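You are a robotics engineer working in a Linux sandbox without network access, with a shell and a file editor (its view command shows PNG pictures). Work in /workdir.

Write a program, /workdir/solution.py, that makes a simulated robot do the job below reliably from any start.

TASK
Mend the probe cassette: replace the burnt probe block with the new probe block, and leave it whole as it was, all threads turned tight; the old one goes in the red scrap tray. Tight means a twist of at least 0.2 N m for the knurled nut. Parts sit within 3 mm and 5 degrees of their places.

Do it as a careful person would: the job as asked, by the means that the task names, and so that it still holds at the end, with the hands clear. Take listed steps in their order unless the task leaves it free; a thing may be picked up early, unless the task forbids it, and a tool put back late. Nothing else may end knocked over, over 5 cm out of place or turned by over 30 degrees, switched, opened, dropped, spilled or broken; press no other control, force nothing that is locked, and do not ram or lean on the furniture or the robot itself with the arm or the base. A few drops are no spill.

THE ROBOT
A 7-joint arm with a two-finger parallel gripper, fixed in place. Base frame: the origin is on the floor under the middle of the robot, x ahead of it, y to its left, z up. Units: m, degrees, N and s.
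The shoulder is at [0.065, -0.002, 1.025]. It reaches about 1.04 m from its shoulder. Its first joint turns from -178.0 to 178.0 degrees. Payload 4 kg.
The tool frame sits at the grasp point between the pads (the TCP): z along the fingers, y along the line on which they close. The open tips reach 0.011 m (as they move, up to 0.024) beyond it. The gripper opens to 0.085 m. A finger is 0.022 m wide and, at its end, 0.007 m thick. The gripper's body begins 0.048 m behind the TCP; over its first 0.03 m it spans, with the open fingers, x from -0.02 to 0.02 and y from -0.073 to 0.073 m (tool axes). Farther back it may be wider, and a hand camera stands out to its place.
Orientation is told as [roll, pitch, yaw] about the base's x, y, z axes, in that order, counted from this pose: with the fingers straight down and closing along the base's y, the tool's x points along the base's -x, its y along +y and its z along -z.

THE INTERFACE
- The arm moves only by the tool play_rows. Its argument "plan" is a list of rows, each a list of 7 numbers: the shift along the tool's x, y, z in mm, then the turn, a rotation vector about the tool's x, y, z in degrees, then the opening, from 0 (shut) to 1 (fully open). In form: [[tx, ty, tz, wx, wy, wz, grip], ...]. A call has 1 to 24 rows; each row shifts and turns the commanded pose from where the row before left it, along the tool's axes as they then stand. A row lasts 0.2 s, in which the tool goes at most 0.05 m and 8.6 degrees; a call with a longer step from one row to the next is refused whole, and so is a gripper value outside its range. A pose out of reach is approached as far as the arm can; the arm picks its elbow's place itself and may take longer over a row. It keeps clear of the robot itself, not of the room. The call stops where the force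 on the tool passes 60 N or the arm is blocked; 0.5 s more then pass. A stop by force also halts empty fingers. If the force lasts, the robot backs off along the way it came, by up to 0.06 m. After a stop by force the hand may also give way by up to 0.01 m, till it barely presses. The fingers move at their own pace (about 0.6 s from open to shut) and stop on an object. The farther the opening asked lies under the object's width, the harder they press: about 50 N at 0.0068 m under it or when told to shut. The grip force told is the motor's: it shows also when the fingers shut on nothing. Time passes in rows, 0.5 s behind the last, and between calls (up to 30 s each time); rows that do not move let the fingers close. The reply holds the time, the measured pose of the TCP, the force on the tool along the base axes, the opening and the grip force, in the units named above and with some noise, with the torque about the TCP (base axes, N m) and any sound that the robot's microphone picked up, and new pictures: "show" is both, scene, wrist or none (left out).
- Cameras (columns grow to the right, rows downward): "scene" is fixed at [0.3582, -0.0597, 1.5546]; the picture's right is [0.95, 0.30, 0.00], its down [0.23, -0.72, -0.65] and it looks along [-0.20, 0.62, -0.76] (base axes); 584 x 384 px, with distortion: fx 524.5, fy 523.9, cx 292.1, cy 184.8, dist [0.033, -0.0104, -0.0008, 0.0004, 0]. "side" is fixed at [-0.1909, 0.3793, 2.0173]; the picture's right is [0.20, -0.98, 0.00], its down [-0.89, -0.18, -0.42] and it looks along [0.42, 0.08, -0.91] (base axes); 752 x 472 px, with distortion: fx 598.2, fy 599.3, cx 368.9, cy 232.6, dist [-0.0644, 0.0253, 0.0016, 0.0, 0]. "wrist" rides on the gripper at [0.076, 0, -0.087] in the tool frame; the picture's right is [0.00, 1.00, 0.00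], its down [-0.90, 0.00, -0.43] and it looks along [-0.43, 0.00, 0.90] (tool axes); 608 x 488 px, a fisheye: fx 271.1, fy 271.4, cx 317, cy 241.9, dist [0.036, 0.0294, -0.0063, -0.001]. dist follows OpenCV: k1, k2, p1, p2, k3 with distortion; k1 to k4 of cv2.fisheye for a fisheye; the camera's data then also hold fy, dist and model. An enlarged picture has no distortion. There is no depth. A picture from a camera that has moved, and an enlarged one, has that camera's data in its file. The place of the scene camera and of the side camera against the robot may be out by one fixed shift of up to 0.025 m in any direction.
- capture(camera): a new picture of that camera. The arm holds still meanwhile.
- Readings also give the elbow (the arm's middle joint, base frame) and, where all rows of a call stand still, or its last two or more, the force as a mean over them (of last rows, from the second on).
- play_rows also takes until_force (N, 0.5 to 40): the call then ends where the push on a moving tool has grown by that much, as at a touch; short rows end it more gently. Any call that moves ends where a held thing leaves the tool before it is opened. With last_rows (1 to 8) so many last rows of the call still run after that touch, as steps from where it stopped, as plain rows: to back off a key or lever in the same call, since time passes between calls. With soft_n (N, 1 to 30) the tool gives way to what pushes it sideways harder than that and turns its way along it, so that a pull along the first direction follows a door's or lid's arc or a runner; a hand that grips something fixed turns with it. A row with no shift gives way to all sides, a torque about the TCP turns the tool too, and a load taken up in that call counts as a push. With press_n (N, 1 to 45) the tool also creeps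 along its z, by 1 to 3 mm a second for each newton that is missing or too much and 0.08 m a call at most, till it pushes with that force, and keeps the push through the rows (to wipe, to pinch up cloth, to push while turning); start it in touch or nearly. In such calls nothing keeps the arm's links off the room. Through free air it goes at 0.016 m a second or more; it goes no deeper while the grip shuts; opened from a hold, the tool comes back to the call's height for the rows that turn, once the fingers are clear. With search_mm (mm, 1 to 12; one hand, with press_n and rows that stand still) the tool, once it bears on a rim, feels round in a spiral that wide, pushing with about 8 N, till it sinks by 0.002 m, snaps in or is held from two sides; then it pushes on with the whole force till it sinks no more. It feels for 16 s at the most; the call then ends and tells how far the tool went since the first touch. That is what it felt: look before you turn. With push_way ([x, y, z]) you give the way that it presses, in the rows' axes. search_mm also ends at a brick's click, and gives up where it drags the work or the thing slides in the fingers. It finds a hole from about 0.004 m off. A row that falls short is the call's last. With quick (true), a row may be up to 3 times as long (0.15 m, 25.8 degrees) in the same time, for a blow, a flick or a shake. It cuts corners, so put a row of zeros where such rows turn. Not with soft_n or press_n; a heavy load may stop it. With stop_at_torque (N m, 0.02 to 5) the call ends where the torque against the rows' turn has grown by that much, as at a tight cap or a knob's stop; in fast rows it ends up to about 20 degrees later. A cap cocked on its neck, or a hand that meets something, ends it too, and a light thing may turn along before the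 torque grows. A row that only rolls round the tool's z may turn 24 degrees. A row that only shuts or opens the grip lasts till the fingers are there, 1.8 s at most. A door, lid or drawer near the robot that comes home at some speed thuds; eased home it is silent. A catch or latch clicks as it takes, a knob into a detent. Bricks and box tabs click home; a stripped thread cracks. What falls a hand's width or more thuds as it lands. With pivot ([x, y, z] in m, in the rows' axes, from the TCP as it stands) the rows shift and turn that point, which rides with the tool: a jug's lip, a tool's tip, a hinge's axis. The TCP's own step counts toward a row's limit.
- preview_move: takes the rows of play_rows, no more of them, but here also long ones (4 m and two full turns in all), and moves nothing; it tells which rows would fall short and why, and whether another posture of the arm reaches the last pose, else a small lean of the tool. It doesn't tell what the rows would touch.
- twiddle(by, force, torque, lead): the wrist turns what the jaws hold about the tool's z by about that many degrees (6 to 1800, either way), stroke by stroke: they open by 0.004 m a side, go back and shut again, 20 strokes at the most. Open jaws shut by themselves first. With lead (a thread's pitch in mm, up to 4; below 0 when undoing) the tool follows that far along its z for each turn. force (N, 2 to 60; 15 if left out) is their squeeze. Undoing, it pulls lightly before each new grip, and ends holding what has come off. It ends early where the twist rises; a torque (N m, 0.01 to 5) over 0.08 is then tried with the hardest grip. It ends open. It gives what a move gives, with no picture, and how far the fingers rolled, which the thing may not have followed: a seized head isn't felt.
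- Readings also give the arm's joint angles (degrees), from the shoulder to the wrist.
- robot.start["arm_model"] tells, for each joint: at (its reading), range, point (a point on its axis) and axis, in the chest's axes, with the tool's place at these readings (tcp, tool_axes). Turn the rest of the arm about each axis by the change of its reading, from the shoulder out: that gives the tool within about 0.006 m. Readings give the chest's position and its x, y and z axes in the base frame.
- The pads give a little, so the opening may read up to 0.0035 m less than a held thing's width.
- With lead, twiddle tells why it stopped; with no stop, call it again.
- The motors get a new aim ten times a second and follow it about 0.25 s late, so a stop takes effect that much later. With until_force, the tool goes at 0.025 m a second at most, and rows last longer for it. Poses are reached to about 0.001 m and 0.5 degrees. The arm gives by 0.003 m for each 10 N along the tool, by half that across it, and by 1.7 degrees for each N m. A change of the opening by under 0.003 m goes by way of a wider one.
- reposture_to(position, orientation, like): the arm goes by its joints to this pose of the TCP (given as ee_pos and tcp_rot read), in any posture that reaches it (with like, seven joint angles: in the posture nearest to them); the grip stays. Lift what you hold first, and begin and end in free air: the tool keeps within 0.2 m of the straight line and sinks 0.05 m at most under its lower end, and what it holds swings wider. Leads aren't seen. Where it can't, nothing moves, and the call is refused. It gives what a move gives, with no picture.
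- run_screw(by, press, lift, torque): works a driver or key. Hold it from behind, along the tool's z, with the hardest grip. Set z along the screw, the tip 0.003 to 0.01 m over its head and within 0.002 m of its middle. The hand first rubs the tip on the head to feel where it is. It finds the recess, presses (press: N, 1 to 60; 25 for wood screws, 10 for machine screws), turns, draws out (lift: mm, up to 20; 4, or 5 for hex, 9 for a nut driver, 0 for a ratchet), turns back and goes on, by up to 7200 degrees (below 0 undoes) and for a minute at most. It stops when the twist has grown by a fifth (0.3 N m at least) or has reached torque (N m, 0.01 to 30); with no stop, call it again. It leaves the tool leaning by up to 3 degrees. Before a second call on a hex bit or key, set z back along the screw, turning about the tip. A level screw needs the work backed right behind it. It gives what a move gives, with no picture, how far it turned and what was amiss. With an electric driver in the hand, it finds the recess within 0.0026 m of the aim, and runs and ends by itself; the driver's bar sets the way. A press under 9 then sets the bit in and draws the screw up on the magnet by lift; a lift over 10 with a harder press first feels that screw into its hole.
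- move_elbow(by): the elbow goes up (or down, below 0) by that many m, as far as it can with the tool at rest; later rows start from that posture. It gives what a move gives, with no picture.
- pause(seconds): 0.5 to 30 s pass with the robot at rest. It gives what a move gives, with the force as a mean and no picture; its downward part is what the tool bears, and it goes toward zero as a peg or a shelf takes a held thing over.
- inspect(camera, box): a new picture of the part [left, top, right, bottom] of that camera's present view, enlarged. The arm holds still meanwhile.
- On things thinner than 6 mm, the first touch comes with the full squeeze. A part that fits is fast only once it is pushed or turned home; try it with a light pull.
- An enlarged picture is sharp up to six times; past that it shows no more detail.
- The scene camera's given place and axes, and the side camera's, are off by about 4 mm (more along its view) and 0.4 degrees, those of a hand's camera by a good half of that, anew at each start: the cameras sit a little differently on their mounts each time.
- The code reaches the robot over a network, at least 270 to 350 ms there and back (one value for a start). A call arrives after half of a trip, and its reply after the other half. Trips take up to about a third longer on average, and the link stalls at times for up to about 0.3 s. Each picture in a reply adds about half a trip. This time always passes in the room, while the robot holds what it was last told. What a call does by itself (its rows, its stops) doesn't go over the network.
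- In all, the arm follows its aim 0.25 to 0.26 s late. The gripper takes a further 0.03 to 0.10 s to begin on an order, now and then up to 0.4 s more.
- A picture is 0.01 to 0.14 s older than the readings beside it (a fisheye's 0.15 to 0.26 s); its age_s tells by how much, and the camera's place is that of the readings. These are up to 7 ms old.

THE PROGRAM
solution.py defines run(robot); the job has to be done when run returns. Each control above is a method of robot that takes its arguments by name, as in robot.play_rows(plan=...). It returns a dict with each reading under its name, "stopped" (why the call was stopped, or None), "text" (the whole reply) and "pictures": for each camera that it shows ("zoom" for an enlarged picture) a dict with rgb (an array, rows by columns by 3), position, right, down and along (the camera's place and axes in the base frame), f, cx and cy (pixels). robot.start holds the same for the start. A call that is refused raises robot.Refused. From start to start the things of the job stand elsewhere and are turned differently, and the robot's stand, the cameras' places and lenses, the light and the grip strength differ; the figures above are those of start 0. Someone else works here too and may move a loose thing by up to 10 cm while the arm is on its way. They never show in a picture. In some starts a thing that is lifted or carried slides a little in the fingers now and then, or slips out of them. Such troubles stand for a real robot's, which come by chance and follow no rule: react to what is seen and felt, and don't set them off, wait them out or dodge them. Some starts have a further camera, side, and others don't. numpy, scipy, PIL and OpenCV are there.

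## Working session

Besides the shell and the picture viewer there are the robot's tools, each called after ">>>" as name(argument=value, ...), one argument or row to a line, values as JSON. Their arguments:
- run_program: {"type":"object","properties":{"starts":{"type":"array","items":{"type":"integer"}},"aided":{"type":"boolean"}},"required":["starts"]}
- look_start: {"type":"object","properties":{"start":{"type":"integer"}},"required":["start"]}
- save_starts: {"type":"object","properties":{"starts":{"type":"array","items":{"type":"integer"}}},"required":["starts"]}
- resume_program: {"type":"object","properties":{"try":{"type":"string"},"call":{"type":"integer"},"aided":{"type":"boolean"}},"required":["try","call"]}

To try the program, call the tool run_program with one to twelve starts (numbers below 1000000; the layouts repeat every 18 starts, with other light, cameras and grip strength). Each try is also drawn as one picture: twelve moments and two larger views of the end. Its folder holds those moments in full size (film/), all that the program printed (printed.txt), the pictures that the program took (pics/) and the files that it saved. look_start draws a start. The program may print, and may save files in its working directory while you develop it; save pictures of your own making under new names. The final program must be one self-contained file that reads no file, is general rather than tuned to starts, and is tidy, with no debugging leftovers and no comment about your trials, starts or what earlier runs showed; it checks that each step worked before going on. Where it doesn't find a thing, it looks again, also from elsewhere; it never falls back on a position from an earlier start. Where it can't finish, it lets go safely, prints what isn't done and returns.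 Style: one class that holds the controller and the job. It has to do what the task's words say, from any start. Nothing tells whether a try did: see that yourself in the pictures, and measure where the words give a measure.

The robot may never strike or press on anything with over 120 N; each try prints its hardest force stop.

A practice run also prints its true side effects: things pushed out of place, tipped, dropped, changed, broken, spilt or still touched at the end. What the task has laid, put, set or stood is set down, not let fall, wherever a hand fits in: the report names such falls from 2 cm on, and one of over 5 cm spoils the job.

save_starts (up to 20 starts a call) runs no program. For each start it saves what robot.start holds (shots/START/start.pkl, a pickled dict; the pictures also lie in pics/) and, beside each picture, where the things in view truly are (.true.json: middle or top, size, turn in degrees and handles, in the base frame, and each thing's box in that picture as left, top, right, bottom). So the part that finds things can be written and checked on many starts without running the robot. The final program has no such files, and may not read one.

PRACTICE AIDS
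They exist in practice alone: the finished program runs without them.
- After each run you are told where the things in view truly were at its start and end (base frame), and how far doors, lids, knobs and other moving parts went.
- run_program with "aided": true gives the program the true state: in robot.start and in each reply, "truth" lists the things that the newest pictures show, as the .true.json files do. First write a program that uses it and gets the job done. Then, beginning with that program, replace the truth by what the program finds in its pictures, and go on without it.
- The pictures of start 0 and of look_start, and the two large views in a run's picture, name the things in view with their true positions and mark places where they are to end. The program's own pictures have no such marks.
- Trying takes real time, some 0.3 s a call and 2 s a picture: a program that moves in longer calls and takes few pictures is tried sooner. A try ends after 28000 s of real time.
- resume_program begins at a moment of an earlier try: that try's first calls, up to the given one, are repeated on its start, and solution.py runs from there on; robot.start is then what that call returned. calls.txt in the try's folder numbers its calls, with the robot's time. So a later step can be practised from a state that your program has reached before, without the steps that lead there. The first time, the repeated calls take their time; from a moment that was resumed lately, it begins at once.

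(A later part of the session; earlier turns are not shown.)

```bash
cd /workdir; cat dev/p1.py
```

```text
"""Mends the probe cassette: the burnt probe block goes to the scrap tray, the new one takes its place.

All things are found by laying the edges of simple models on the hand camera's pictures. Poses are
4 x 4 matrices in the base frame; lengths are in metres, save in the models, which are in mm.
"""
import functools
import itertools
from types import SimpleNamespace as Record

import cv2
import numpy as np
from scipy.ndimage import maximum_filter1d
from scipy.optimize import least_squares
from scipy.spatial.transform import Rotation

MM = 0.001
UP = np.array([0.0, 0.0, 1.0])


# ---------------------------------------------------------------- poses

def pose(shift=(0, 0, 0), turn=(0, 0, 0)):
    """A pose from a shift and a rotation vector in degrees."""
    T = np.eye(4)
    T[:3, :3] = Rotation.from_rotvec(np.radians(turn)).as_matrix()
    T[:3, 3] = shift
    return T


def flat(place, yaw=0.0):
    """A level pose at this place, turned by yaw degrees."""
    return pose(place, (0, 0, yaw))


def raised(T, height):
    return pose(UP * height) @ T


def turned(T, centre, turn):
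    """The pose after a turn about a point, both given in the base frame."""
    return pose(centre, turn) @ pose(-centre) @ T


def inverse(T):
    out = np.eye(4)
    out[:3, :3] = T[:3, :3].T
    out[:3, 3] = -T[:3, :3].T @ T[:3, 3]
    return out


def apply(T, points):
    return np.asarray(points, float) @ T[:3, :3].T + T[:3, 3]


def turn_of(T):
    return np.degrees(Rotation.from_matrix(T[:3, :3]).as_rotvec())


def bearing(way):
    return float(np.degrees(np.arctan2(way[1], way[0])))


def tilt_of(T):
    return float(np.degrees(np.arccos(np.clip(T[2, 2], -1, 1))))


def lean_of(T):
    """The angle by which a tool pose is off straight down."""
    return 180 - tilt_of(T)


def wrap(angle, period=360.0):
    return (angle + period / 2) % period - period / 2


def apart(A, B):
    """The distance and the angle between two poses."""
    step = inverse(A) @ B
    return np.linalg.norm(step[:3, 3]), np.linalg.norm(turn_of(step))


def close(A, B, distance, angle):
    return bool(np.all(np.array(apart(A, B)) < (distance, angle)))


def hand_pose(place, heading, lean=(0, 0, 0)):
    """The tool pointing down with this heading, then leant by a level rotation vector."""
    return pose(place, lean) @ flat((0, 0, 0), heading) @ np.diag([-1.0, 1.0, -1.0, 1.0])


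def heading_and_lean(T):
    """What hand_pose would make this tool pose from."""
    x, z = T[:3, 0], T[:3, 2]
    lean = np.array([z[1], -z[0], 0]) / (np.hypot(z[0], z[1]) + 1e-12) * lean_of(T)
    return bearing(-x - z * x[2] / (1.000001 - z[2])), lean


# ---------------------------------------------------------------- models

def rectangle(length, width, x=0.0, y=0.0):
    return np.array([[1, -1], [1, 1], [-1, 1], [-1, -1]]) * [length / 2, width / 2] + [x, y]


def polygon(diameter, sides, x=0.0, y=0.0):
    angles = (np.arange(sides) + 0.5) * 2 * np.pi / sides
    return np.stack([np.cos(angles), np.sin(angles)], 1) * diameter / 2 + [x, y]


def cut_square(side, cut):
    a, b = side / 2, side / 2 - cut
    return np.array([[a, -b], [a, b], [b, a], [-b, a], [-a, b], [-a, -b], [-b, -a], [b, -a]])


def walls(outline):
    along = np.roll(outline, -1, 0) - outline
    normals = np.stack([along[:, 1], -along[:, 0], 0 * along[:, 0]], 1)
    normals /= np.linalg.norm(normals, axis=1, keepdims=True)
    return normals, np.sum(normals[:, :2] * outline, 1)


def prism(outline, low, high, holes=(), sharp=True):
    """An upright convex prism with through holes, in mm. Only sharp ones are matched to pictures."""
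    outline, holes, low, high = outline * MM, [hole * MM for hole in holes], low * MM, high * MM
    normals, offsets = walls(outline)
    lines = []
    for loop in [outline] + holes:
        for a, b in zip(loop, np.roll(loop, -1, 0)):
            lines += [([*a, z], [*b, z]) for z in (low, high)]
            if len(loop) == 4:
                lines.append(([*a, low], [*a, high]))
    return Record(planes=(np.vstack([normals, UP, -UP]), np.r_[offsets, high, -low]), sharp=sharp,
                  holes=[walls(hole) for hole in holes], lines=np.array(lines), top=high,
                  corners=np.array([[*p, z] for p in outline for z in (low, high)]))


def along_edges(prisms, spacing):
    """Evenly spread points on the prisms' edges, and the edges' directions there."""
    points, tangents = [], []
    for a, b in np.concatenate([p.lines for p in prisms]):
        length = np.linalg.norm(b - a)
        count = max(1, int(length / spacing))
        points.append(a + np.outer((np.arange(count) + 0.5) / count, b - a))
        tangents.append(np.tile((b - a) / length, (count, 1)))
    return np.vstack(points), np.vstack(tangents)


def model(*prisms, spacing=1.5):
    """A rigid body made of prisms."""
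    corners = np.vstack([p.corners for p in prisms])
    centre = (corners.min(0) + corners.max(0)) / 2
    points, tangents = along_edges([p for p in prisms if p.sharp], spacing * MM)
    return Record(prisms=prisms, points=points, tangents=tangents, corners=corners, centre=centre,
                  radius=np.linalg.norm(corners - centre, axis=1).max(),
                  frame=np.vstack([corners, along_edges(prisms, 5 * MM)[0]]))


def span(planes, starts, ways):
    """The stretch of each segment (as shares of it) that lies inside a convex body."""
    normals, offsets = planes
    rate = normals @ ways.T
    rate[np.abs(rate) < 1e-12] = 1e-12
    share = (offsets[:, None] - normals @ starts.T) / rate
    return (np.where(rate < 0, share, 0).max(0).clip(0, 1),
            np.where(rate > 0, share, 1).min(0).clip(0, 1))


def hidden(points, eye, body):
    """Which points the body hides from the eye, all in the body's frame."""
    ways = eye - points
    length = np.linalg.norm(ways, axis=1)
    out = np.zeros(len(points), bool)
    for part in body.prisms:
        enter, leave = span(part.planes, points, ways)
        through = leave - enter
        for hole in part.holes if through.max(initial=0) > 0 else ():
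            a, b = span(hole, points, ways)
            through = through - (np.minimum(b, leave) - np.maximum(a, enter)).clip(0)
        out |= through * length > 0.2 * MM
    return out


def gap_to(points, body):
    """About how far the nearest of the points lies outside the body; below zero inside."""
    gap = np.inf
    for part in body.prisms:
        outside = (part.planes[0] @ points.T - part.planes[1][:, None]).max(0)
        for normals, offsets in part.holes:
            outside = np.maximum(outside, (offsets[:, None] - normals @ points.T).min(0))
        gap = min(gap, outside.min())
    return gap


def gap_between(a, A, b, B):
    relative = inverse(B) @ A
    return min(gap_to(apply(relative, a.frame), b), gap_to(apply(inverse(relative), b.frame), a))


def heights(body, T):
    return apply(T, body.corners)[:, 2]


def outline_of(points, margin):
    """The outline in mm of these points as seen from above, grown by margin."""
    grown = (points[:, None, :2] + polygon(2 * margin, 8)).reshape(-1, 2) / MM
    return cv2.convexHull(grown.astype(np.float32))


def shadows(bodies, margin):
    """The outline of each prism of these posed bodies, and the heights of its foot and its top."""
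    for body, T in bodies:
        for part in body.prisms:
            corners = apply(T, part.corners)
            yield outline_of(corners, margin), corners[:, 2].min(), corners[:, 2].max()


# The cassette's frame lies on the bench under its middle, x along its length.
STUDS, POCKETS = (-74, 74), (-36, 0, 36)
BLOCK_SEAT, RETAINER_SEAT, GUIDE_SEAT, NUT_SEAT = 14, 38, 46, 50
POCKET_RIM, THREAD_START, STUD_TIP, PITCH = 21, 56, 64, 1.0
TRAY_FLOOR, TRAY_RIM, TRAY_INSIDE = 4, 25, 108


def plate_prism(width, low, high, window):
    holes = [rectangle(*window, x) for x in POCKETS] + [polygon(8, 12, x) for x in STUDS]
    return prism(rectangle(176, width), low, high, holes)


def guide_prisms(z=0):
    rails = [prism(rectangle(90, 4.5, 0, y), z + 4, z + 14) for y in (-23.75, 23.75)]
    return [plate_prism(52, z, z + 4, (8.6, 21))] + rails


def nut_prisms(x=0, z=0):
    bore = [polygon(6.7, 12, x)]
    return [prism(polygon(26, 12, x), z + 7, z + 18, bore), prism(polygon(14, 12, x), z, z + 7, bore)]


SLAB = prism(rectangle(197, 79), 0, BLOCK_SEAT)
BASE = model(SLAB, prism(rectangle(237, 30), 0, 2, sharp=False), prism(rectangle(202, 30), 0, 12, sharp=False),
             *[prism(polygon(8, 8, x), 0, 6, sharp=False) for x in (-110, 110)],
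             *[prism(rectangle(29, 41, x), BLOCK_SEAT, POCKET_RIM, [rectangle(21.6, 33.4, x)])
               for x in POCKETS],
             *[prism(polygon(13, 12, x), BLOCK_SEAT, RETAINER_SEAT) for x in STUDS],
             *[prism(polygon(6, 8, x), RETAINER_SEAT, STUD_TIP, sharp=False) for x in STUDS])
BLOCK = model(prism(rectangle(20, 32), 0, 24), prism(rectangle(12, 24), 24, 30),
              prism(rectangle(9, 21), 30, 32), prism(rectangle(5, 17), 32, 43, sharp=False), spacing=0.8)
RETAINER = model(plate_prism(44, 0, 8, (14, 26)))
GUIDE = model(*guide_prisms())
NUT = model(*nut_prisms(), spacing=0.6)
TRAY = model(prism(cut_square(120, 5), 0, TRAY_RIM - 0.5, [cut_square(112.6, 3)]),
             prism(rectangle(113, 113), 0, TRAY_FLOOR, sharp=False), spacing=3)
NUTS_ON = [p for x in STUDS for p in nut_prisms(x, NUT_SEAT)]
LID = model(guide_prisms(GUIDE_SEAT)[0], *NUTS_ON)
WHOLE = model(SLAB, plate_prism(44, RETAINER_SEAT, GUIDE_SEAT, (14, 26)), *guide_prisms(GUIDE_SEAT),
              *NUTS_ON)

# The hand, in the tool's frame.
STROKE = 0.085
WRIST = model(prism(polygon(84, 8), -150, -78), prism(polygon(100, 8), -310, -150),
              prism(rectangle(70, 64, 70), -140, -70))


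def tip_reach(opening):
    """How far the finger tips stand beyond the TCP."""
    return float(np.interp(opening, [0.025, 0.038, 0.051, 0.068, 0.085],
                           [0.0239, 0.0227, 0.0208, 0.0167, 0.011]))


@functools.lru_cache(maxsize=None)
def fingers_at(half, tip):
    def both(length, inner, outer, low, high):
        return [prism(rectangle(length, outer - inner, 0, side * (inner + outer) / 2), low, high)
                for side in (-1, 1)]

    knuckle = max(62, half + 31)
    return model(*both(22, half, half + 7.5, tip - 38, tip), *both(16, half, half + 15, tip - 38, tip - 9),
                 *both(28, half, half + 27, tip - 55, tip - 31), *both(40, min(half, 14), knuckle, -78, tip - 55),
                 prism(rectangle(40, 60), -78, -48), spacing=4)


def fingers(opening):
    return fingers_at(round(opening / MM) / 2, round(tip_reach(opening) / MM, 1))


# ---------------------------------------------------------------- pictures

WIDE, NARROW = (6, 4, 2.5, 1.5, 1, 1), (3, 2, 1.5, 1)


def view_of(picture):
    """A picture with its camera's pose and lens."""
    T = np.eye(4)
    axes = np.stack([picture["right"], picture["down"], picture["along"]], 1)
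    T[:3, :3] = Rotation.from_matrix(axes).as_matrix()
    T[:3, 3] = picture["position"]
    f, dist = picture["f"], picture.get("dist")
    K = np.array([[f, 0, picture["cx"]], [0, picture.get("fy", f), picture["cy"]], [0, 0, 1]])
    return Record(rgb=cv2.GaussianBlur(np.asarray(picture["rgb"], np.float32), (0, 0), 0.7), T=T, K=K,
                  dist=None if dist is None else np.array(dist, float),
                  fisheye=picture.get("model") == "fisheye")


def project(view, points):
    """The pixels that show these points of the base frame."""
    x, y, z = apply(inverse(view.T), points).reshape(-1, 3).T
    k = view.dist
    if view.fisheye:
        r = np.hypot(x, y) + 1e-12
        t = np.arctan2(r, z)
        scale = t * np.polyval([k[3], k[2], k[1], k[0], 1], t * t) / r
    else:
        scale = 1 / np.maximum(z, MM)
        if k is not None:
            scale *= np.polyval([k[4], k[1], k[0], 1], np.minimum((x * x + y * y) * scale ** 2, 1))
    return np.stack([x * scale, y * scale], 1) * np.diag(view.K)[:2] + view.K[:2, 2]


def on_level(view, pixels, height):
    """Where the rays of these pixels meet a level plane."""
    undistort = cv2.fisheye.undistortPoints if view.fisheye else cv2.undistortPoints
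    plane = undistort(np.asarray(pixels, float).reshape(-1, 1, 2), view.K, view.dist).reshape(-1, 2)
    ways = np.c_[plane, np.ones(len(plane))] @ view.T[:3, :3].T
    return view.T[:3, 3] + ways * ((height - view.T[2, 3]) / np.minimum(ways[:, 2:], -1e-3))


def sight_line(view, point):
    """The shift toward the camera that raises this point by one."""
    way = view.T[:3, 3] - point
    return way / way[2]


def in_picture(view, pixels, margin=0):
    size = np.array(view.rgb.shape[1::-1])
    return np.all((pixels >= margin) & (pixels <= size - 1 - margin), -1)


def sample(image, pixels):
    pixels = pixels.astype(np.float32)
    return cv2.remap(image.astype(np.float32), pixels[..., 0], pixels[..., 1], cv2.INTER_LINEAR,
                     borderMode=cv2.BORDER_REPLICATE)


def cover(view, bodies):
    """The pixels behind which these posed bodies stand."""
    mask = np.zeros(view.rgb.shape[:2], np.uint8)
    for body, T in bodies:
        for part in body.prisms:
            pixels = project(view, apply(T, np.vstack([part.corners, part.lines.mean(1)])))
            cv2.fillConvexPoly(mask, cv2.convexHull(pixels.clip(-5000, 5000).astype(np.int32)), 1)
    return mask > 0


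def tints(view):
    """Each pixel's redness and warmth (red over green, and over blue, as logarithms)."""
    logs = np.log(view.rgb + 6)
    return np.dstack([logs[..., 0] - logs[..., 1], logs[..., 0] - logs[..., 2]])


def bench_tint(view):
    """The tint of the blue bench top, which stands for the camera's colour cast."""
    lit = tints(view)[view.rgb[..., 1] > 50]
    return np.median(lit[lit[:, 1] <= np.percentile(lit[:, 1], 12)], 0)


def colours(view, cast):
    """Masks of the colours that tell the things apart."""
    redness, warmth = np.moveaxis(tints(view) - cast, 2, 0)
    green = view.rgb[..., 1]
    blue = (np.abs(warmth) < 0.17) & (np.abs(redness) < 0.14) & (green > 45)
    light = green / np.percentile(green[blue] if blue.mean() > 0.1 else green, 70)
    return {"bench": blue & (light > 0.5), "dark": (light < 0.55) & (warmth < 0.55) & (redness < 0.4),
            "pale": (warmth > 0.2) & (warmth < 0.7) & (light > 0.35), "red": redness > 0.7,
            "warm": (redness > 0.15) & (redness < 0.7) & (warmth > 0.6)}


def blobs(mask, least):
    outlines = cv2.findContours(mask.astype(np.uint8), cv2.RETR_EXTERNAL, cv2.CHAIN_APPROX_SIMPLE)[0]
    return [outline.reshape(-1, 2) for outline in outlines if cv2.contourArea(outline) >= least]


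def depth_in(mask):
    """How far each pixel lies inside the mask."""
    return cv2.distanceTransform(np.uint8(mask), cv2.DIST_L2, 5)


def enclosed(mask, radius):
    """The mask with all holes and notches filled into which a disc of this radius does not fit."""
    return depth_in(depth_in(~mask) <= radius) > radius


def cassette_sightings(view, cast):
    """Poses of the cassette that explain a brown patch's outline, each with its misfit."""
    eye, ways, found = view.T[:3, 3], polygon(2, 24), []
    mask = cv2.morphologyEx(np.uint8(colours(view, cast)["warm"]), cv2.MORPH_CLOSE, np.ones((3, 3)))
    for outline in blobs(mask, 200):
        ground = on_level(view, outline, eye[2] - 1) - eye
        middle, size, angle = cv2.minAreaRect(ground[:, :2].astype(np.float32))
        if not 2 < max(size) / (min(size) + 1e-6) < 5:
            continue
        place = eye + np.array([*middle, -1]) * 2 * LID.radius / max(size) - LID.centre
        extent = (outline @ ways.T).max(0) + 0.5
        fit = least_squares(
            lambda x: (project(view, apply(flat(x[:3], x[3]), LID.corners)) @ ways.T).max(0) - extent,
            [*place, angle + 90 * (size[1] > size[0])], x_scale=[0.01, 0.01, 0.01, 1], max_nfev=30)
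        misfit = np.sqrt(np.mean(fit.fun ** 2)) / np.ptp(outline, axis=0).max()
        found.append((misfit, flat(fit.x[:3], fit.x[3])))
    return found


def visible_edges(view, body, T, others, stride=1):
    """The body's edge points that are in sight, their pixels, and the directions across the edges."""
    points, tangents = body.points[::stride], body.tangents[::stride]
    at = project(view, apply(T, points))
    along = project(view, apply(T, points + tangents * 0.2 * MM)) - at
    length = np.linalg.norm(along, axis=1)
    keep = in_picture(view, at, 3) & (length > 0.25 * np.median(length))
    for other, place in [(body, T), *others]:
        back = inverse(place)
        keep[keep] = ~hidden(apply(back @ T, points[keep]), apply(back, view.T[:3, 3]), other)
    return points[keep], at[keep], along[keep, ::-1] / length[keep, None] * [1, -1]


def slide_to_edges(view, body, guesses, others, reach, cell=6):
    """Slides each guessed pose sideways, by up to reach, to where its edges suit the picture best.
    Returns the poses, best first."""
    small = cv2.resize(view.rgb, None, fx=1 / cell, fy=1 / cell, interpolation=cv2.INTER_AREA)
    slope = cv2.Sobel(small, -1, 1, 0) / 4 + 1j * cv2.Sobel(small, -1, 0, 1) / 4
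    grain = (slope ** 2).sum(2) / (np.linalg.norm(small, axis=2) + 40) ** 2
    grain /= np.abs(grain) + 0.07 ** 2
    distance = np.linalg.norm(apply(guesses[0], body.centre) - view.T[:3, 3])
    steps = int(reach / distance * view.K[0, 0] / cell) + 1
    side = 2 * steps + 1
    grain = np.pad(grain.astype(np.complex64), steps + 1)
    windows = np.lib.stride_tricks.sliding_window_view(grain, (side, side))
    ranked = []
    for T in guesses:
        _, at, across = visible_edges(view, body, T, others, stride=3)
        if len(at) < 10:
            continue
        column, row = ((at + 0.5) / cell + 1).astype(int).T
        phase = ((across[:, 0] - 1j * across[:, 1]) ** 2).astype(np.complex64)
        score = np.tensordot(phase, windows[row, column], 1).real / (len(at) + 20)
        shift = (np.array(np.unravel_index(score.argmax(), score.shape))[::-1] - steps) * cell
        centre = apply(T, body.centre)
        there = on_level(view, project(view, centre) + shift, centre[2])[0]
        ranked.append((score.max(), pose(there - centre) @ T))
    return [T for _, T in sorted(ranked, key=lambda entry: -entry[0])]


def edge_peaks(view, at, across, reach):
    """Offsets along each line across an edge, and the picture's contrast where it peaks there."""
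    steps = np.arange(-reach - 1, reach + 1.01, 0.5)
    line = at[:, None] + across[:, None] * steps[:, None]
    colour = sum(sample(view.rgb, line + across[:, None, ::-1] * [s, -s]) for s in (-1.5, 0, 1.5)) / 3
    contrast = np.linalg.norm(colour[:, 4:] - colour[:, :-4], axis=2)
    contrast /= np.linalg.norm(colour[:, 2:-2], axis=2) + 40
    left, middle, right = contrast[:, :-2], contrast[:, 1:-1], contrast[:, 2:]
    peak = (middle >= left) & (middle > right)
    between = 0.25 * (right - left) / np.maximum(2 * middle - left - right, 1e-6)
    return steps[3:-3] + between * peak, middle * peak


def fit_edges(view, body, T, others, spread, axes=np.eye(4), widths=WIDE):
    """Moves the body till its edges lie on the picture's. spread tells how far it may shift (mm)
    and turn (degrees) in the given axes. Gives the pose (at), the share of its visible edges that
    the picture bears out (support), and a merit, which also grows with their length."""
    spread = np.array(spread, float) * [MM, MM, MM, 1, 1, 1]
    frame = axes.copy()
    frame[:3, 3] = apply(T, body.centre)
    start = inverse(frame) @ T

    def posed(x):
        return frame @ pose(x[:3] * spread[:3], x[3:] * spread[3:]) @ start

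    x, support = np.zeros(6), 0.0
    for width in widths:
        points, at, across = visible_edges(view, body, posed(x), others)
        if len(points) < 20:
            return Record(at=T, support=0.0, merit=0.0)
        slope = np.stack([np.sum((project(view, apply(posed(x + step), points)) - at) * across, 1)
                          for step in np.eye(6) / 100], 1) * 100
        where, contrast = edge_peaks(view, at, across, int(2.5 * width + 2))
        strength = contrast ** 2 / (contrast ** 2 + 0.06 ** 2)
        move = np.zeros(6)
        for _ in range(8):
            pull = strength * np.exp(-0.5 * ((where - (slope @ move)[:, None]) / width) ** 2)
            total = pull.sum(1)
            aim = (pull * where).sum(1) / (total + 1e-9)
            weight = total / (total + 0.3) / (4 * width ** 2)
            move = np.linalg.solve(slope.T @ (slope * weight[:, None]) + np.eye(6),
                                   slope.T @ (weight * aim) - x)
        x = x + move
        near = np.abs(where - (slope @ move)[:, None]) < 1.6
        support = float(np.mean((near & (contrast > 0.03)).any(1)))
    return Record(at=posed(x), support=support, merit=(support - 0.5) * len(points) ** 0.5)


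def colour_share(view, mask, body, T, others):
    """The share of the body's visible outline that is filled by the mask."""
    nearer = [(b, B) for b, B in others if heights(b, B).min() > heights(body, T).min() + MM]
    area = cover(view, [(body, T)]) & ~cover(view, nearer)
    return float(mask[area].mean()) if area.any() else 0.0


def crown_light(view, T):
    """How bright a probe block's top is against its shoulder. A burnt block's top is black."""
    crown = list(itertools.product((-3.5, 0, 3.5), (-9, -6, -2, 2, 6, 9), [32]))
    shoulder = [(x, y, 24) for x in (-8, 0, 8) for y in (-14, -7, 0, 7, 14) if abs(x) == 8 or abs(y) == 14]
    light = [np.median(sample(view.rgb.max(2), project(view, apply(T, np.array(points) * MM))[None]))
             for points in (crown, shoulder)]
    return light[0] / (light[1] + 1)
```

```bash
cd /workdir; cat dev/x_nudge.py; cat dev/dbg.py; cat dev/sum.sh; ls; ls runs 2>/dev/null | tail -30
```

```text
# ======== injected drops and forced nudges (development only) ========
_rng = np.random.default_rng()
_carry, _count, _force = Mender.carry, {}, set()
def _slip_carry(self, goal, spare):
    part = self.held
    if _count.get(id(part), 0) >= 1 or _rng.random() > (1 if part is self.burnt else 0.6 if part.body is BLOCK else 0.25 if part.small else 0.5) or apart(self.tool, goal)[0] < 0.03:
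        return _carry(self, goal, spare)
    _count[id(part)] = _count.get(id(part), 0) + 1
    move = self.move
    def cut(*path, **k):
        del self.move
        poses = self.path(path, 0.015)
        if part.small:
            good = [i for i, T in enumerate(poses) if 2 < i < len(poses) - 3 and self.crowding(part, raised(T @ self.hold, self.bench - heights(part.body, T @ self.hold).min()), 0.008) > 20 and not self.in_tray(part, T @ self.hold) and not self.near_cassette(apply(T @ self.hold, part.body.centre), -0.008)]
        else:
            good = [i for i, T in enumerate(poses) if 0.012 < abs(apply(inverse(self.base.at), (T @ self.hold)[:3, 3])[1]) < 0.04]
        n = _rng.choice(good) if good else _rng.integers(2, len(poses))
        move(*poses[:n + 1], step=0.016)
        at, order = self.tool @ self.hold, self.order
        _log('INJECT', part.name, 'from', np.round(apply(inverse(self.base.at), at[:3, 3]) * 1000), f'{n}/{len(poses)}')
        self.order = self.opening + 0.008
        self.held = None; self.play([], rest=3); self.held = part
        self.order = order
        if part.small and _rng.random() < 0.7: _force.add(id(part))
        return move(*poses[n + 1:n + 3] or poses[-1:], rest=3)
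    self.move = cut
    return _carry(self, goal, spare)
Mender.carry = _slip_carry
_choose = Mender.choose_grip
def _forced(self, part, where):
    if id(part) in _force:
        _force.discard(id(part)); _log('FORCED nudge'); return None
    return _choose(self, part, where)
Mender.choose_grip = _forced
_bring = Mender.bring
def _short(self, part, where):
    if part is self.retainer and where == SEAT: raise RuntimeError('TEST OVER')
    return _bring(self, part, where)
Mender.bring = _short


# ======== development only ========
import time as _time, pickle as _pickle, traceback as _tb
np.set_printoptions(suppress=True, linewidth=200, precision=2)
CAMERA_MOUNT = pose((0.0757, 0, -0.0873), (-19.98, -19.98, 88.41))
_S = Record(n=0, me=None, truth={}, calls=0)
def _p(T, ref=None):
    if T is None: return 'None'
    return f"[{T[0,3]*1000:.1f} {T[1,3]*1000:.1f} {T[2,3]*1000:.1f}] yaw {bearing(T[:,0]):.1f} tilt {tilt_of(T):.1f}"
def _h(H):
    T = inverse(H); return f"tcp-in-part {T[:3,3]*1000} z {T[:3,2]*57.3} y {T[:3,1]*57.3}"
_print = print
def _log(*a):
    with open('log.txt', 'a') as f: _print(f"{_S.me.reading['clock'] if _S.me else 0:7.1f} #{_S.calls}", *a, file=f)
def print(*a):
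    _log('PRINT', *a)
    if not str(a[0]).startswith(('done', 'nut turned')): _print(*a)
def _overlay(v, items, others, text):
    im = np.ascontiguousarray(v.rgb[..., ::-1].clip(0, 255).astype(np.uint8))
    for body, T in items:
        if T is not None:
            for p in visible_edges(v, body, T, others)[1]: cv2.circle(im, tuple(np.round(p * 16).astype(int)), 14, (255, 0, 255), -1, cv2.LINE_AA, 4)
    cv2.putText(im, text, (4, 18), 0, 0.6, (0, 255, 0), 2)
    _S.n += 1; cv2.imwrite(f'ov_{_S.n:03d}.jpg', im); return _S.n
def _wrap(name, after=None, before=None):
    f = getattr(Mender, name)
    def g(self, *a, **k):
        if before: before(self, *a, **k)
        t = _time.process_time(); r = f(self, *a, **k)
        if after: after(self, r, _time.process_time() - t, *a, **k)
        return r
    setattr(Mender, name, g)
def _play(self, r, t, steps, rest=0, **k):
    d = self.reading
    if d['stopped'] or k or max(map(abs, d['force'])) > 6:
        _log('   play', len(steps), k, 'tcp', np.array(d['ee_pos']) * 1000, 'F', d['force'], 'Tz', d['ft_torque'][2], 'w', d['gripper_width'], d['grip_force'], 'STOP ' + d['stopped'][:150] if d['stopped'] else '', ('sound ' + str(d.get('sound'))) if d.get('sound') else '')
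def _note(self, r, t, reply):
    _S.me = self
    extra = [l for l in reply['text'].split('\n') if any(w in l.lower() for w in ('sound', 'heard', 'thud', 'crack', 'click'))]
    if extra: _log('   SOUND', extra)
    short = [l for l in reply['text'].split('\n') if 'out of reach' in l]
    if short: _log('   SHORT', short[0][:200], reply['joint angles'])
def _truth(name, T):
    ts = [t for t in _S.truth if 'centre' in t and t['name'].split()[-2:] == name.split()[-2:] and (name.startswith('old') or t['name'] == name or 'tray' in name)]
    ts.sort(key=lambda t: np.linalg.norm(np.array(t['centre']) - T[:3, 3]))
    return ' '.join(f"{np.array(t['centre'])*1000} {t['yaw']} {t.get('tilt')}" for t in ts[:1])
def _rec(self, r, t, view, part, guesses, reach, *a, **k):
    others = self.in_sight(part); T = r and r.at
    if T is None:
        c = slide_to_edges(view, part.body, guesses, others, reach)
        T = fit_edges(view, part.body, c[0], others, FREE).at if c else guesses[0]
    s = fit_edges(view, part.body, T, others, (.01,) * 6, widths=(1,)).support; c = colour_share(view, colours(view, self.cast)[part.colour], part.body, T, others)
    n = _overlay(view, [(part.body, T)], others, f"{_S.n+1} {part.name} {'ok' if r is not None else 'NO'} {s:.2f} {c:.2f}")
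    _log(f"  see ov{n} {part.name} {'ok' if r is not None else 'NO'} s {s:.2f} c {c:.2f} n {len(guesses)} {t:.1f}s", _p(T), 'centre', apply(T, part.body.centre) * 1000, 'TRUE ' + _truth(part.name, T) if _S.truth else '')
    if SAVE_VIEWS or r is None:
        _pickle.dump(dict(view=Record(**{**vars(view), 'rgb': view.rgb.astype(np.float16)}), name=part.name, guess=guesses[len(guesses) // 2], found=r, opening=self.opening, cast=self.cast, bench=self.bench, things=[(q.name, q.at) for q in self.things], hold=self.hold, held=self.held and self.held.name), open(f'v_{n:03d}.pkl', 'wb'))
def _whole(self, r, t, guess, reach):
    T = guess if r[0] is None else r[0]; s = fit_edges(r[1], WHOLE, T, self.in_sight(), (.01,) * 6, widths=(1,)).support
    _log('  whole ov', _overlay(r[1], [(WHOLE, T)], self.in_sight(), 'whole'), f'{s:.2f}', _p(r[0]))
def _chart(self, r, t, view):
    im = np.uint8(self.ground.astype(int) * 100 + 120); im[self.footprints()] = 60
    cv2.imwrite('chart.png', np.hstack([cv2.resize(im, (488, 488), interpolation=0)[..., None].repeat(3, 2), np.uint8(view.rgb[..., ::-1].clip(0, 255))]))
SAVE_VIEWS = False
_wrap('play', _play); _wrap('note', _note); _wrap('recognise', _rec); _wrap('see_whole', _whole); _wrap('chart', _chart)
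_wrap('keep', lambda s, r, t, v, p, f: _log('     kept', _p(p.at), 'centre', apply(p.at, p.body.centre) * 1000))
_wrap('calibrate', lambda s, r, t: _log('CAL cassette', _p(s.base.at), 'mount', (s.mount - CAMERA_MOUNT)[:3, 3] * 1000, turn_of(inverse(CAMERA_MOUNT) @ s.mount)))
_wrap('examine_cassette', lambda s, r, t: _log('EXAM cassette', _p(s.base.at), s.burnt.seat[0, 3]))
_wrap('choose_grip', lambda s, r, t, p, w: _log('NO GRIP', p.name) if not r else _log(f'GRIP {p.name} -> {w}: w {r[0].width*1000:.0f} open {r[1]*1000:.0f} cost {r[0].cost:.2f} lean {180 - tilt_of(p.at @ r[0].tool):.0f} twist {s.twist(p.at @ r[0].tool):.0f} strain {s.strain(p.at @ r[0].tool):.1f} {t:.1f}s'))
_wrap('choose_goal', lambda s, r, t, p, w: _log(f'GOAL {p.name} {r[0]}', _p(r[1]), 'rel', apply(inverse(s.base.at), r[1][:3, 3])[:2] * 1000, f'lean {180 - tilt_of(r[1] @ inverse(s.hold)):.0f} twist {s.twist(r[1] @ inverse(s.hold)):.0f} strain {s.strain(r[1] @ inverse(s.hold)):.1f} {t:.1f}s'))
_wrap('see_load', lambda s, r, t, **k: s.held and _log('  load', r, _h(s.hold), 'centre', apply(s.tool @ s.hold, s.held.body.centre) * 1000))
_wrap('set_down', lambda s, r, t, goal, kind: _log('  set_down', r, kind, 'off', apply(inverse(goal), (s.tool @ s.hold)[:3, 3]) * 1000))
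_wrap('choose_nudge', lambda s, r, t, p: _log(f'NUDGE {p.name}', 'rel', apply(inverse(s.base.at), apply(p.at, p.body.centre)) * 1000, f'tilt {tilt_of(p.at):.0f}', 'push', r[1] @ s.base.at[:3, :3] * 1000, f'lean {lean_of(r[0]):.0f} {t:.1f}s'))
_wrap('seek', before=lambda s, p: _log('SEEK', p.name))
_wrap('carry', lambda s, r, t, g, sp: _log('  carry', r, f'{t:.1f}s'))
_wrap('pick', lambda s, r, t, p, *w: _log('  pick', r, 'width', s.opening, s.reading['grip_force']))
_wrap('stroke', lambda s, r, t, start, way, **k: k or _log('  stroke', (s.tool - start)[:3, 3] * 1000, 'F', s.reading['force'], 'w', s.opening, s.reading['grip_force'], 'J', s.reading['joint angles']))
_wrap('roll', lambda s, r, t, angle, opening, *a, **k: opening == 0 and _log('  tight', angle, s.reading['ft_torque'][2], s.opening, s.reading['grip_force']))
0 and _wrap('align', lambda s, r, t, goal, within=0.35 * MM: (apart(s.tool, goal)[0] > within or apart(s.tool, goal)[1] > 0.6) and _log('   align left', (goal - s.tool)[:3, 3] * 1000, round(apart(s.tool, goal)[1], 2)))
class _Robot:
    def __init__(s, r): s._r = r; s.start = r.start; s.Refused = r.Refused
    def __getattr__(s, n):
        f = getattr(s._r, n)
        def g(**k):
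            _S.calls += 1; r = f(**k)
            if r.get('pictures') and 'truth' in r: _S.truth = r['truth']
            return r
        return g
_run = run
def run(robot):
    t = _time.time()
    try: _run(_Robot(robot))
    except Exception: print(_tb.format_exc())
    _log('END real', round(_time.time() - t))
#!/bin/bash
for d in /workdir/runs/$1_*; do echo "== $(basename $d) $(grep -c 'PRINT done' $d/log.txt) $(tail -1 $d/log.txt)"; grep -E "INJECT|DRAG|slipped|Stopped|could not" $d/log.txt | cut -c1-${2:-130}; done
dev
pics
runs
shots
solution.py
start0
019_start7
019_start9
020_start17
021_start17
022_start108
022_start109
022_start110
022_start111
022_start112
022_start113
022_start114
022_start115
022_start116
022_start117
022_start118
022_start119
023_start109
023_start112
023_start113
023_start119
024_start0
024_start1
024_start12
024_start13
024_start2
024_start3
024_start4
024_start5
024_start6
024_start9
```

```bash
cd /workdir; for s in 1 6; do echo "=== $s"; n=$(grep -n INJECT runs/024_start$s/log.txt | tail -1 | cut -d: -f1); tail -n +$((n-6)) runs/024_start$s/log.txt | cut -c1-230 | head -70; done
```

```text
=== 1
  753.6 #393   load 0.8168604651162791 tcp-in-part [-0.28 -0.13 33.46] z [  0.   -0.  -57.3] y [ 0.  57.3 -0. ] centre [250.91 649.91 761.54]
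  756.6 #394    play 6 {'until_force': 12} tcp [251.6 650.7 787.4] F [-0.6, 0.2, 0.3] Tz -0.03 w 0.032 34.9  
  756.6 #394   pick True width 0.032 34.9
  758.1 #396   see ov64 new probe block ok s 0.80 c 0.77 n 52 0.2s [250.9 650.3 754.0] yaw 171.9 tilt 1.0 centre [251.21 650.48 775.51] 
  758.1 #396   load 0.7113702623906706 tcp-in-part [-0.28 -0.13 33.37] z [ -0.   -0.  -57.3] y [ 0.  57.3 -0. ] centre [251.31 650.51 775.43]
  758.1 #396 GOAL new probe block in its place [231.7 528.9 754.0] yaw -44.7 tilt 0.0 rel [0. 0.] lean 0 twist 63 strain 0.3 0.0s
  764.1 #397 INJECT new probe block from [ -0. -54.  21.] 20/29
  767.6 #399   carry False 0.1s
  769.0 #401   see ov65 new probe block NO s 0.47 c 0.85 n 52 0.3s [265.0 559.4 764.1] yaw -54.8 tilt 17.2 centre [260.22 563.69 784.66] 
  769.0 #401   load 0.0 tcp-in-part [-0.28 -0.13 33.37] z [ -0.   -0.  -57.3] y [ 0.  57.3 -0. ] centre [259.32 556.76 788.63]
  769.0 #401 GOAL new probe block in its place [231.7 528.9 754.0] yaw -44.7 tilt 0.0 rel [0. 0.] lean 0 twist 63 strain 0.3 0.0s
  772.8 #402    play 7 {'until_force': 10} tcp [240.7 538.9 808.1] F [-0.2, 0.1, -1.6] Tz -0.01 w 0.0335 40.3 STOP stopped in row 6: the force on the tool changed by as much as was asked; the commanded pose now lies on the row's l
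  772.8 #402   carry False 0.0s
  774.2 #404   see ov66 new probe block NO s 0.44 c 0.65 n 52 0.3s [229.3 536.0 772.5] yaw -46.6 tilt 35.4 centre [220.98 545.21 790.01] 
  774.2 #404   load 0.0 tcp-in-part [-0.28 -0.13 33.37] z [ -0.   -0.  -57.3] y [ 0.  57.3 -0. ] centre [241.13 539.14 796.54]
  774.2 #404 GOAL new probe block in its place [231.7 528.9 754.0] yaw -44.7 tilt 0.0 rel [0. 0.] lean 0 twist 63 strain 0.3 0.0s
  777.2 #405    play 4 {'until_force': 10} tcp [231.4 530.5 807.3] F [-0.7, 1.1, 3.3] Tz 0.01 w 0.033 39.5  
  777.2 #405   carry True 0.0s
  778.7 #406    play 2 {'until_force': 4} tcp [229.7 529.8 806.5] F [-0.2, -0.5, -0.2] Tz 0.0 w 0.033 39.4 STOP stopped in row 2: the force on the tool changed by as much as was asked; the commanded pose now lies on the row's line
  780.1 #408   see ov67 new probe block ok s 0.62 c 0.60 n 52 0.3s [228.0 533.9 778.0] yaw -44.3 tilt 47.3 centre [239.14 522.75 792.53] 
  780.1 #408   load 0.6238532110091743 tcp-in-part [-17.68  -1.44  23.09] z [ 42.2   -0.   -38.76] y [ 0.  57.3  0. ] centre [239.14 522.75 792.53]
  780.1 #408 PRINT Stopped: there is no place for the new probe block. Not done: seat the new block; put the retainer plate back; put the guide plate back; tighten the first nut; tighten the second nut; check the whole.
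  782.5 #409    play 17 {'until_force': 4} tcp [230.4 529.6 806.5] F [-0.1, 0.2, 0.5] Tz 0.01 w 0.033 38.5 STOP stopped in row 2: the force on the tool changed by as much as was asked; the commanded pose now lies on the row's line
  786.4 #412 END real 892
=== 6
  518.5 #251   load 0.726027397260274 tcp-in-part [ 0.08  0.36 33.96] z [  0.05   0.   -57.3 ] y [  0.  -57.3  -0. ] centre [301.82 529.54 777.63]
  521.8 #252    play 6 {'until_force': 12} tcp [302.1 530.2 805. ] F [0.6, 0.3, -0.1] Tz 0.0 w 0.0321 37.1  
  521.8 #252   pick True width 0.0321 37.1
  523.3 #254   see ov37 burnt probe block ok s 0.82 c 0.67 n 52 0.5s [303.1 528.2 768.8] yaw 134.0 tilt 1.2 centre [302.98 528.58 790.33] TRUE [303. 529. 790.] -45.0 1
  523.3 #254   load 0.8238636363636364 tcp-in-part [ 1.58 -0.1  36.11] z [  1.5    0.   -57.28] y [  0.  -57.3  -0. ] centre [302.98 528.58 790.33]
  523.3 #254 GOAL burnt probe block in the scrap tray [514.7 444.0 743.4] yaw 45.0 tilt 0.0 rel [-210.11  -89.92] lean 1 twist 0 strain 0.1 0.0s
  526.6 #255 INJECT burnt probe block from [ -1. -31.  29.] 4/38
  530.1 #257   carry False 0.1s
  531.5 #259   see ov38 burnt probe block NO s 0.48 c 0.71 n 52 0.4s [332.7 565.8 772.5] yaw 143.0 tilt 15.6 centre [330.22 571.07 793.17] TRUE [337. 562. 779.] -45.0 18
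  531.5 #259   load 0.0 tcp-in-part [ 1.58 -0.1  36.11] z [  1.5    0.   -57.28] y [  0.  -57.3  -0. ] centre [336.78 560.88 789.93]
  531.5 #259 GOAL burnt probe block in the scrap tray [514.7 444.0 743.4] yaw 45.0 tilt 0.0 rel [-210.11  -89.92] lean 1 twist 0 strain 0.1 0.0s
  543.9 #261    play 29 {'until_force': 10} tcp [515.  444.3 816.8] F [-0.1, -0.3, -0.6] Tz 0.04 w 0.0296 26.5  
  543.9 #261   carry True 0.1s
  545.3 #263   see ov39 scrap tray NO s 0.17 c 0.76 n 11 0.2s [548.6 423.5 739.7] yaw 47.0 tilt 3.5 centre [549.39 423.46 751.88] TRUE [573. 401. 752.] -39.0 0
  545.3 #265   see ov40 burnt probe block NO s 0.40 c 0.73 n 52 0.5s [512.5 446.1 774.6] yaw 45.0 tilt 10.2 centre [516.02 447.42 795.78] TRUE [516. 443. 792.] -135.0 16
  545.3 #265   load 0.0 tcp-in-part [ 1.58 -0.1  36.11] z [  1.5    0.   -57.28] y [  0.  -57.3  -0. ] centre [514.27 443.15 802.11]
  545.3 #265 GOAL burnt probe block aside [342.6 344.9 739.4] yaw 60.0 tilt 0.0 rel [-158.16  101.75] lean 1 twist 9 strain 0.2 0.0s
  557.5 #266    play 29 {'until_force': 10} tcp [383.3 370.1 802.2] F [-0.1, 0.1, 1.0] Tz 0.02 w 0.0292 23.7 STOP stopped in row 23: the force on the tool changed by as much as was asked; the commanded pose now lies on the row's l
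  557.5 #266   carry False 0.0s
  558.9 #268   see ov41 burnt probe block NO s 0.55 c 0.86 n 52 0.3s [378.5 368.3 760.3] yaw 67.7 tilt 41.8 centre [387.96 379.05 776.3 ] TRUE [384. 369. 776.] -124.0 14
  558.9 #268   load 0.0 tcp-in-part [ 1.58 -0.1  36.11] z [  1.5    0.   -57.28] y [  0.  -57.3  -0. ] centre [382.4  368.93 787.7 ]
  558.9 #268 GOAL burnt probe block aside [342.6 344.9 739.4] yaw 60.0 tilt 0.0 rel [-158.16  101.75] lean 1 twist 9 strain 0.2 0.0s
  561.6 #269    play 9 {'until_force': 10} tcp [384.2 370.1 802. ] F [0.5, -0.1, 1.1] Tz 0.02 w 0.0292 24.2 STOP stopped in row 1: the force on the tool changed by as much as was asked; the commanded pose now lies on the row's lin
  561.6 #269   carry False 0.0s
  563.1 #271   see ov42 burnt probe block NO s 0.51 c 0.85 n 52 0.4s [378.4 370.3 762.1] yaw 65.7 tilt 39.9 centre [386.84 381.21 778.58] TRUE [383. 369. 777.] -124.0 14
  563.1 #271   load 0.0 tcp-in-part [ 1.58 -0.1  36.11] z [  1.5    0.   -57.28] y [  0.  -57.3  -0. ] centre [382.32 369.35 787.59]
  563.1 #271 GOAL burnt probe block aside [342.6 344.9 739.4] yaw 60.0 tilt 0.0 rel [-158.16  101.75] lean 1 twist 9 strain 0.2 0.0s
  565.9 #272    play 9 {'until_force': 10} tcp [383.9 370.3 801.4] F [0.5, -0.3, 0.5] Tz 0.01 w 0.0292 24.6 STOP stopped in row 1: the force on the tool changed by as much as was asked; the commanded pose now lies on the row's lin
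  565.9 #272   carry False 0.0s
  567.3 #274   see ov43 burnt probe block NO s 0.52 c 0.84 n 52 0.4s [378.2 370.4 761.6] yaw 65.4 tilt 39.9 centre [386.73 381.21 778.08] TRUE [383. 369. 776.] -124.0 14
  567.3 #274   load 0.0 tcp-in-part [ 1.58 -0.1  36.11] z [  1.5    0.   -57.28] y [  0.  -57.3  -0. ] centre [382.2  369.43 787.1 ]
  567.3 #274 GOAL burnt probe block aside [342.6 344.9 739.4] yaw 60.0 tilt 0.0 rel [-158.16  101.75] lean 1 twist 9 strain 0.2 0.0s
  570.0 #275    play 9 {'until_force': 10} tcp [384.  370.6 801.4] F [0.5, -0.2, 0.7] Tz 0.0 w 0.0292 24.4 STOP stopped in row 2: the force on the tool changed by as much as was asked; the commanded pose now lies on the row's line
  570.0 #275   carry False 0.0s
  571.5 #277   see ov44 burnt probe block NO s 0.38 c 0.80 n 52 0.4s [381.8 371.2 763.5] yaw 61.5 tilt 38.4 centre [390.33 381.47 780.34] TRUE [384. 369. 776.] -123.0 15
  571.5 #277   load 0.0 tcp-in-part [ 1.58 -0.1  36.11] z [  1.5    0.   -57.28] y [  0.  -57.3  -0. ] centre [383.   369.43 786.8 ]
  571.5 #277 GOAL burnt probe block aside [342.6 344.9 739.4] yaw 60.0 tilt 0.0 rel [-158.16  101.75] lean 1 twist 9 strain 0.2 0.0s
  574.3 #278    play 9 {'until_force': 10} tcp [384.4 370.9 800.6] F [0.1, -0.6, 0.3] Tz 0.03 w 0.0292 24.4 STOP stopped in row 2: the force on the tool changed by as much as was asked; the commanded pose now lies on the row's lin
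  574.3 #278   carry False 0.0s
  575.7 #280   see ov45 burnt probe block NO s 0.52 c 0.75 n 52 0.5s [384.1 376.7 769.7] yaw 62.1 tilt 16.6 centre [389.3  380.01 790.35] TRUE [385. 369. 775.] -123.0 15
  575.7 #280   load 0.0 tcp-in-part [ 1.58 -0.1  36.11] z [  1.5    0.   -57.28] y [  0.  -57.3  -0. ] centre [383.5  369.63 786.  ]
  575.7 #280 GOAL burnt probe block aside [342.6 344.9 739.4] yaw 60.0 tilt 0.0 rel [-158.16  101.75] lean 1 twist 9 strain 0.2 0.1s
  580.4 #281    play 9 {'until_force': 10} tcp [347.1 348.7 800.4] F [2.5, 2.1, 8.1] Tz -0.05 w 0.0292 24.5  
  580.4 #281   carry True 0.0s
  581.6 #282    play 3 {'until_force': 4} tcp [347.3 348.  800.9] F [1.2, -0.7, 2.0] Tz 0.04 w 0.0292 24.2 STOP stopped in row 2: the force on the tool changed by as much as was asked; the commanded pose now lies on the row's line
  583.1 #284   see ov46 burnt probe block NO s 0.63 c 0.67 n 52 0.5s [344.8 350.1 758.4] yaw 65.5 tilt 3.5 centre [346.08 349.83 779.85] TRUE [348. 347. 775.] -120.0 15
  583.1 #284   load 0.0 tcp-in-part [ 1.58 -0.1  36.11] z [  1.5    0.   -57.28] y [  0.  -57.3  -0. ] centre [346.28 347.15 786.38]
  583.1 #284 GOAL burnt probe block aside [342.6 344.9 739.4] yaw 60.0 tilt 0.0 rel [-158.16  101.75] lean 1 twist 9 strain 0.2 0.0s
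  586.3 #285    play 4 {'until_force': 10} tcp [343.8 346.9 797. ] F [0.1, -0.5, -0.6] Tz 0.01 w 0.0292 24.4  
  586.3 #285   carry True 0.0s
  587.8 #286    play 3 {'until_force': 4} tcp [343.1 347.5 790.2] F [0.1, -0.1, 0.6] Tz -0.01 w 0.0292 24.1 STOP stopped in row 3: the force on the tool changed by as much as was asked; the commanded pose now lies on the row's lin
  589.3 #288   see ov47 burnt probe block NO s 0.55 c 0.74 n 52 0.4s [342.5 353.6 760.1] yaw 65.6 tilt 16.7 centre [347.57 357.08 780.68] TRUE [343. 346. 764.] -120.0 15
  589.3 #288   load 0.0 tcp-in-part [ 1.58 -0.1  36.11] z [  1.5    0.   -57.28] y [  0.  -57.3  -0. ] centre [342.32 346.04 775.59]
  589.3 #288 GOAL burnt probe block aside [342.6 344.9 739.4] yaw 60.0 tilt 0.0 rel [-158.16  101.75] lean 1 twist 9 strain 0.2 0.0s
  592.3 #289    play 3 {'until_force': 10} tcp [342.8 346.2 798.3] F [0.0, -0.4, -1.1] Tz -0.02 w 0.0292 24.7  
  592.3 #289   carry True 0.0s
  594.0 #290    play 3 {'until_force': 4} tcp [342.9 346.2 790.1] F [-0.6, -0.9, 1.3] Tz -0.02 w 0.0292 23.6 STOP stopped in row 3: the force on the tool changed by as much as was asked; the commanded pose now lies on the row's li
  595.4 #292   see ov48 burnt probe block NO s 0.63 c 0.67 n 52 0.5s [340.7 347.5 748.2] yaw 65.5 tilt 3.7 centre [342.03 347.77 769.66] TRUE [343. 345. 765.] -120.0 14
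  595.4 #292   load 0.0 tcp-in-part [ 1.58 -0.1  36.11] z [  1.5    0.   -57.28] y [  0.  -57.3  -0. ] centre [342.01 344.82 775.5 ]
  595.4 #292 PRINT Stopped: the burnt probe block cannot be set down. Not done: put the burnt block in the tray; seat the new block; put the retainer plate back; put the guide plate back; tighten the first nut; tighten the second 
  598.2 #293    play 13 {'until_force': 4} tcp [343.1 346.3 790.1] F [-0.8, 0.4, 1.6] Tz 0.03 w 0.0292 24.9 STOP stopped in row 2: the force on the tool changed by as much as was asked; the commanded pose now lies on the row's lin
  602.1 #296 END real 694
```

```bash
cd /workdir; ls runs | grep -E "^0(1[5-9]|2)" | sed 's/_.*//' | uniq -c; for r in 019 020 021 023 024; do echo "run $r: loads $(cat runs/${r}_*/log.txt | grep -c '  load ') zero $(cat runs/${r}_*/log.txt | grep -c '  load 0.0 ')"; done; grep -B1 '  load 0.0 ' runs/02[0-4]_*/log.txt | grep -v -E "start(1|6)/" | cut -c1-220 | head -40; ls runs/022_start108
```

```text
     12 015
     12 016
     12 017
     12 018
     12 019
      1 020
      1 021
     12 022
      4 023
     10 024
run 019: loads 337 zero 0
run 020: loads 0 zero 0
run 021: loads 0 zero 0
run 023: loads 99 zero 0
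run 024: loads 297 zero 15
runs/024_start0/log.txt-  666.9 #337   see ov53 burnt probe block NO s 0.57 c 0.64 n 52 0.2s [442.4 438.5 762.7] yaw 46.9 tilt 10.3 centre [439.37 436.17 783.9 ] TRUE [445. 443. 796.] -142.0 13
runs/024_start0/log.txt:  666.9 #337   load 0.0 tcp-in-part [ 0.76 -0.89 42.85] z [  0.   -0.  -57.3] y [ -7.73 -56.78   0.  ] centre [443.89 444.94 796.96]
--
--
--
runs/024_start3/log.txt-  877.2 #439   see ov70 new probe block NO s 0.56 c 0.81 n 52 0.3s [219.6 645.7 746.6] yaw 177.0 tilt 6.1 centre [220.46 647.79 768.02] TRUE [222. 648. 770.] -173.0 4
runs/024_start3/log.txt:  877.2 #439   load 0.0 tcp-in-part [ 0.15 -4.01 43.81] z [ -0.   -24.98 -51.57] y [-57.3   0.    0. ] centre [221.   649.21 770.88]
--
--
--
--
--
--
--
--
--
--
--
runs/024_start9/log.txt- 1111.1 #574   see ov88 new probe block NO s 0.61 c 0.80 n 52 0.3s [231.0 473.5 744.8] yaw 63.7 tilt 5.1 centre [232.67 472.53 766.17] TRUE [239. 481. 772.] -120.0 12
runs/024_start9/log.txt: 1111.1 #574   load 0.0 tcp-in-part [14.37  0.58 34.03] z [-20.94  -0.   -53.34] y [  0.  -57.3   0. ] centre [237.58 479.79 771.76]
calls.txt
chart.png
film
film.png
log.txt
ov_001.jpg
ov_002.jpg
ov_003.jpg
ov_004.jpg
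ov_005.jpg
ov_006.jpg
ov_007.jpg
ov_008.jpg
ov_009.jpg
ov_010.jpg
ov_011.jpg
ov_012.jpg
ov_013.jpg
ov_014.jpg
ov_015.jpg
ov_016.jpg
ov_017.jpg
ov_018.jpg
ov_019.jpg
ov_020.jpg
ov_021.jpg
ov_022.jpg
ov_023.jpg
ov_024.jpg
ov_025.jpg
ov_026.jpg
ov_027.jpg
ov_028.jpg
ov_029.jpg
ov_030.jpg
ov_031.jpg
ov_032.jpg
ov_033.jpg
ov_034.jpg
ov_035.jpg
ov_036.jpg
ov_037.jpg
ov_038.jpg
ov_039.jpg
ov_040.jpg
ov_041.jpg
ov_042.jpg
ov_043.jpg
ov_044.jpg
ov_045.jpg
ov_046.jpg
ov_047.jpg
ov_048.jpg
ov_049.jpg
ov_050.jpg
ov_051.jpg
ov_052.jpg
ov_053.jpg
ov_054.jpg
ov_055.jpg
ov_056.jpg
ov_057.jpg
ov_058.jpg
ov_059.jpg
ov_060.jpg
ov_061.jpg
ov_062.jpg
ov_063.jpg
ov_064.jpg
ov_065.jpg
ov_066.jpg
ov_067.jpg
ov_068.jpg
pics
printed.txt
solution.pycat: 'runs/020_*/log.txt': No such file or directory
cat: 'runs/020_*/log.txt': No such file or directory
cat: 'runs/021_*/log.txt': No such file or directory
cat: 'runs/021_*/log.txt': No such file or directory
```

```bash
cd /workdir; cat dev/x_slip2.py; cat dev/ed.py; grep -h -E "slipped" runs/022_*/printed.txt runs/023_*/printed.txt | sort | uniq -c
```

```text
# ======== injected drops (development only) ========
_rng = np.random.default_rng()
_carry, _count, _P = Mender.carry, {}, 0.4
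def _slip_carry(self, goal, spare):
    part = self.held
    if _count.get(id(part), 0) >= 1 or _rng.random() > (0.5 if part.body is BLOCK else 0.1 if part.small else 0.4) or apart(self.tool, goal)[0] < 0.03:
        return _carry(self, goal, spare)
    _count[id(part)] = _count.get(id(part), 0) + 1
    move = self.move
    def cut(*path, **k):
        del self.move
        poses = self.path(path, 0.015)
        n = _rng.integers(2, len(poses))
        move(*poses[:n], step=0.016)
        at, order = self.tool @ self.hold, self.order
        _log('INJECT', part.name, 'from', np.round(apply(inverse(self.base.at), at[:3, 3]) * 1000), f'{n}/{len(poses)}')
        self.order = self.opening + 0.008
        self.held = None; self.play([], rest=3); self.held = part
        self.order = order
        return move(*poses[n:n + 3], rest=3)
    self.move = cut
    return _carry(self, goal, spare)
Mender.carry = _slip_carry
import os
os.chdir('/workdir/dev')
class F:
    def __init__(s, n): s.n = n; s.t = open(n).read()
    def rep(s, a, b):
        assert s.t.count(a) == 1, (s.t.count(a), a)
        s.t = s.t.replace(a, b); return s
    def between(s, a, b, new):
        assert s.t.count(a) == 1, (s.t.count(a), a)
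        i = s.t.index(a); j = s.t.index(b, i + 1); s.t = s.t[:i] + new + s.t[j:]; return s
    def save(s): open(s.n, 'w').write(s.t)
p1, p2, dbg = F('p1.py'), F('p2.py'), F('dbg.py')
def save():
    for f in (p1, p2, dbg): f.save()
      1 the burnt probe block slipped out of the fingers
      2 the guide plate slipped out of the fingers
      1 the new probe block slipped out of the fingers
      4 the retainer plate slipped out of the fingers
```

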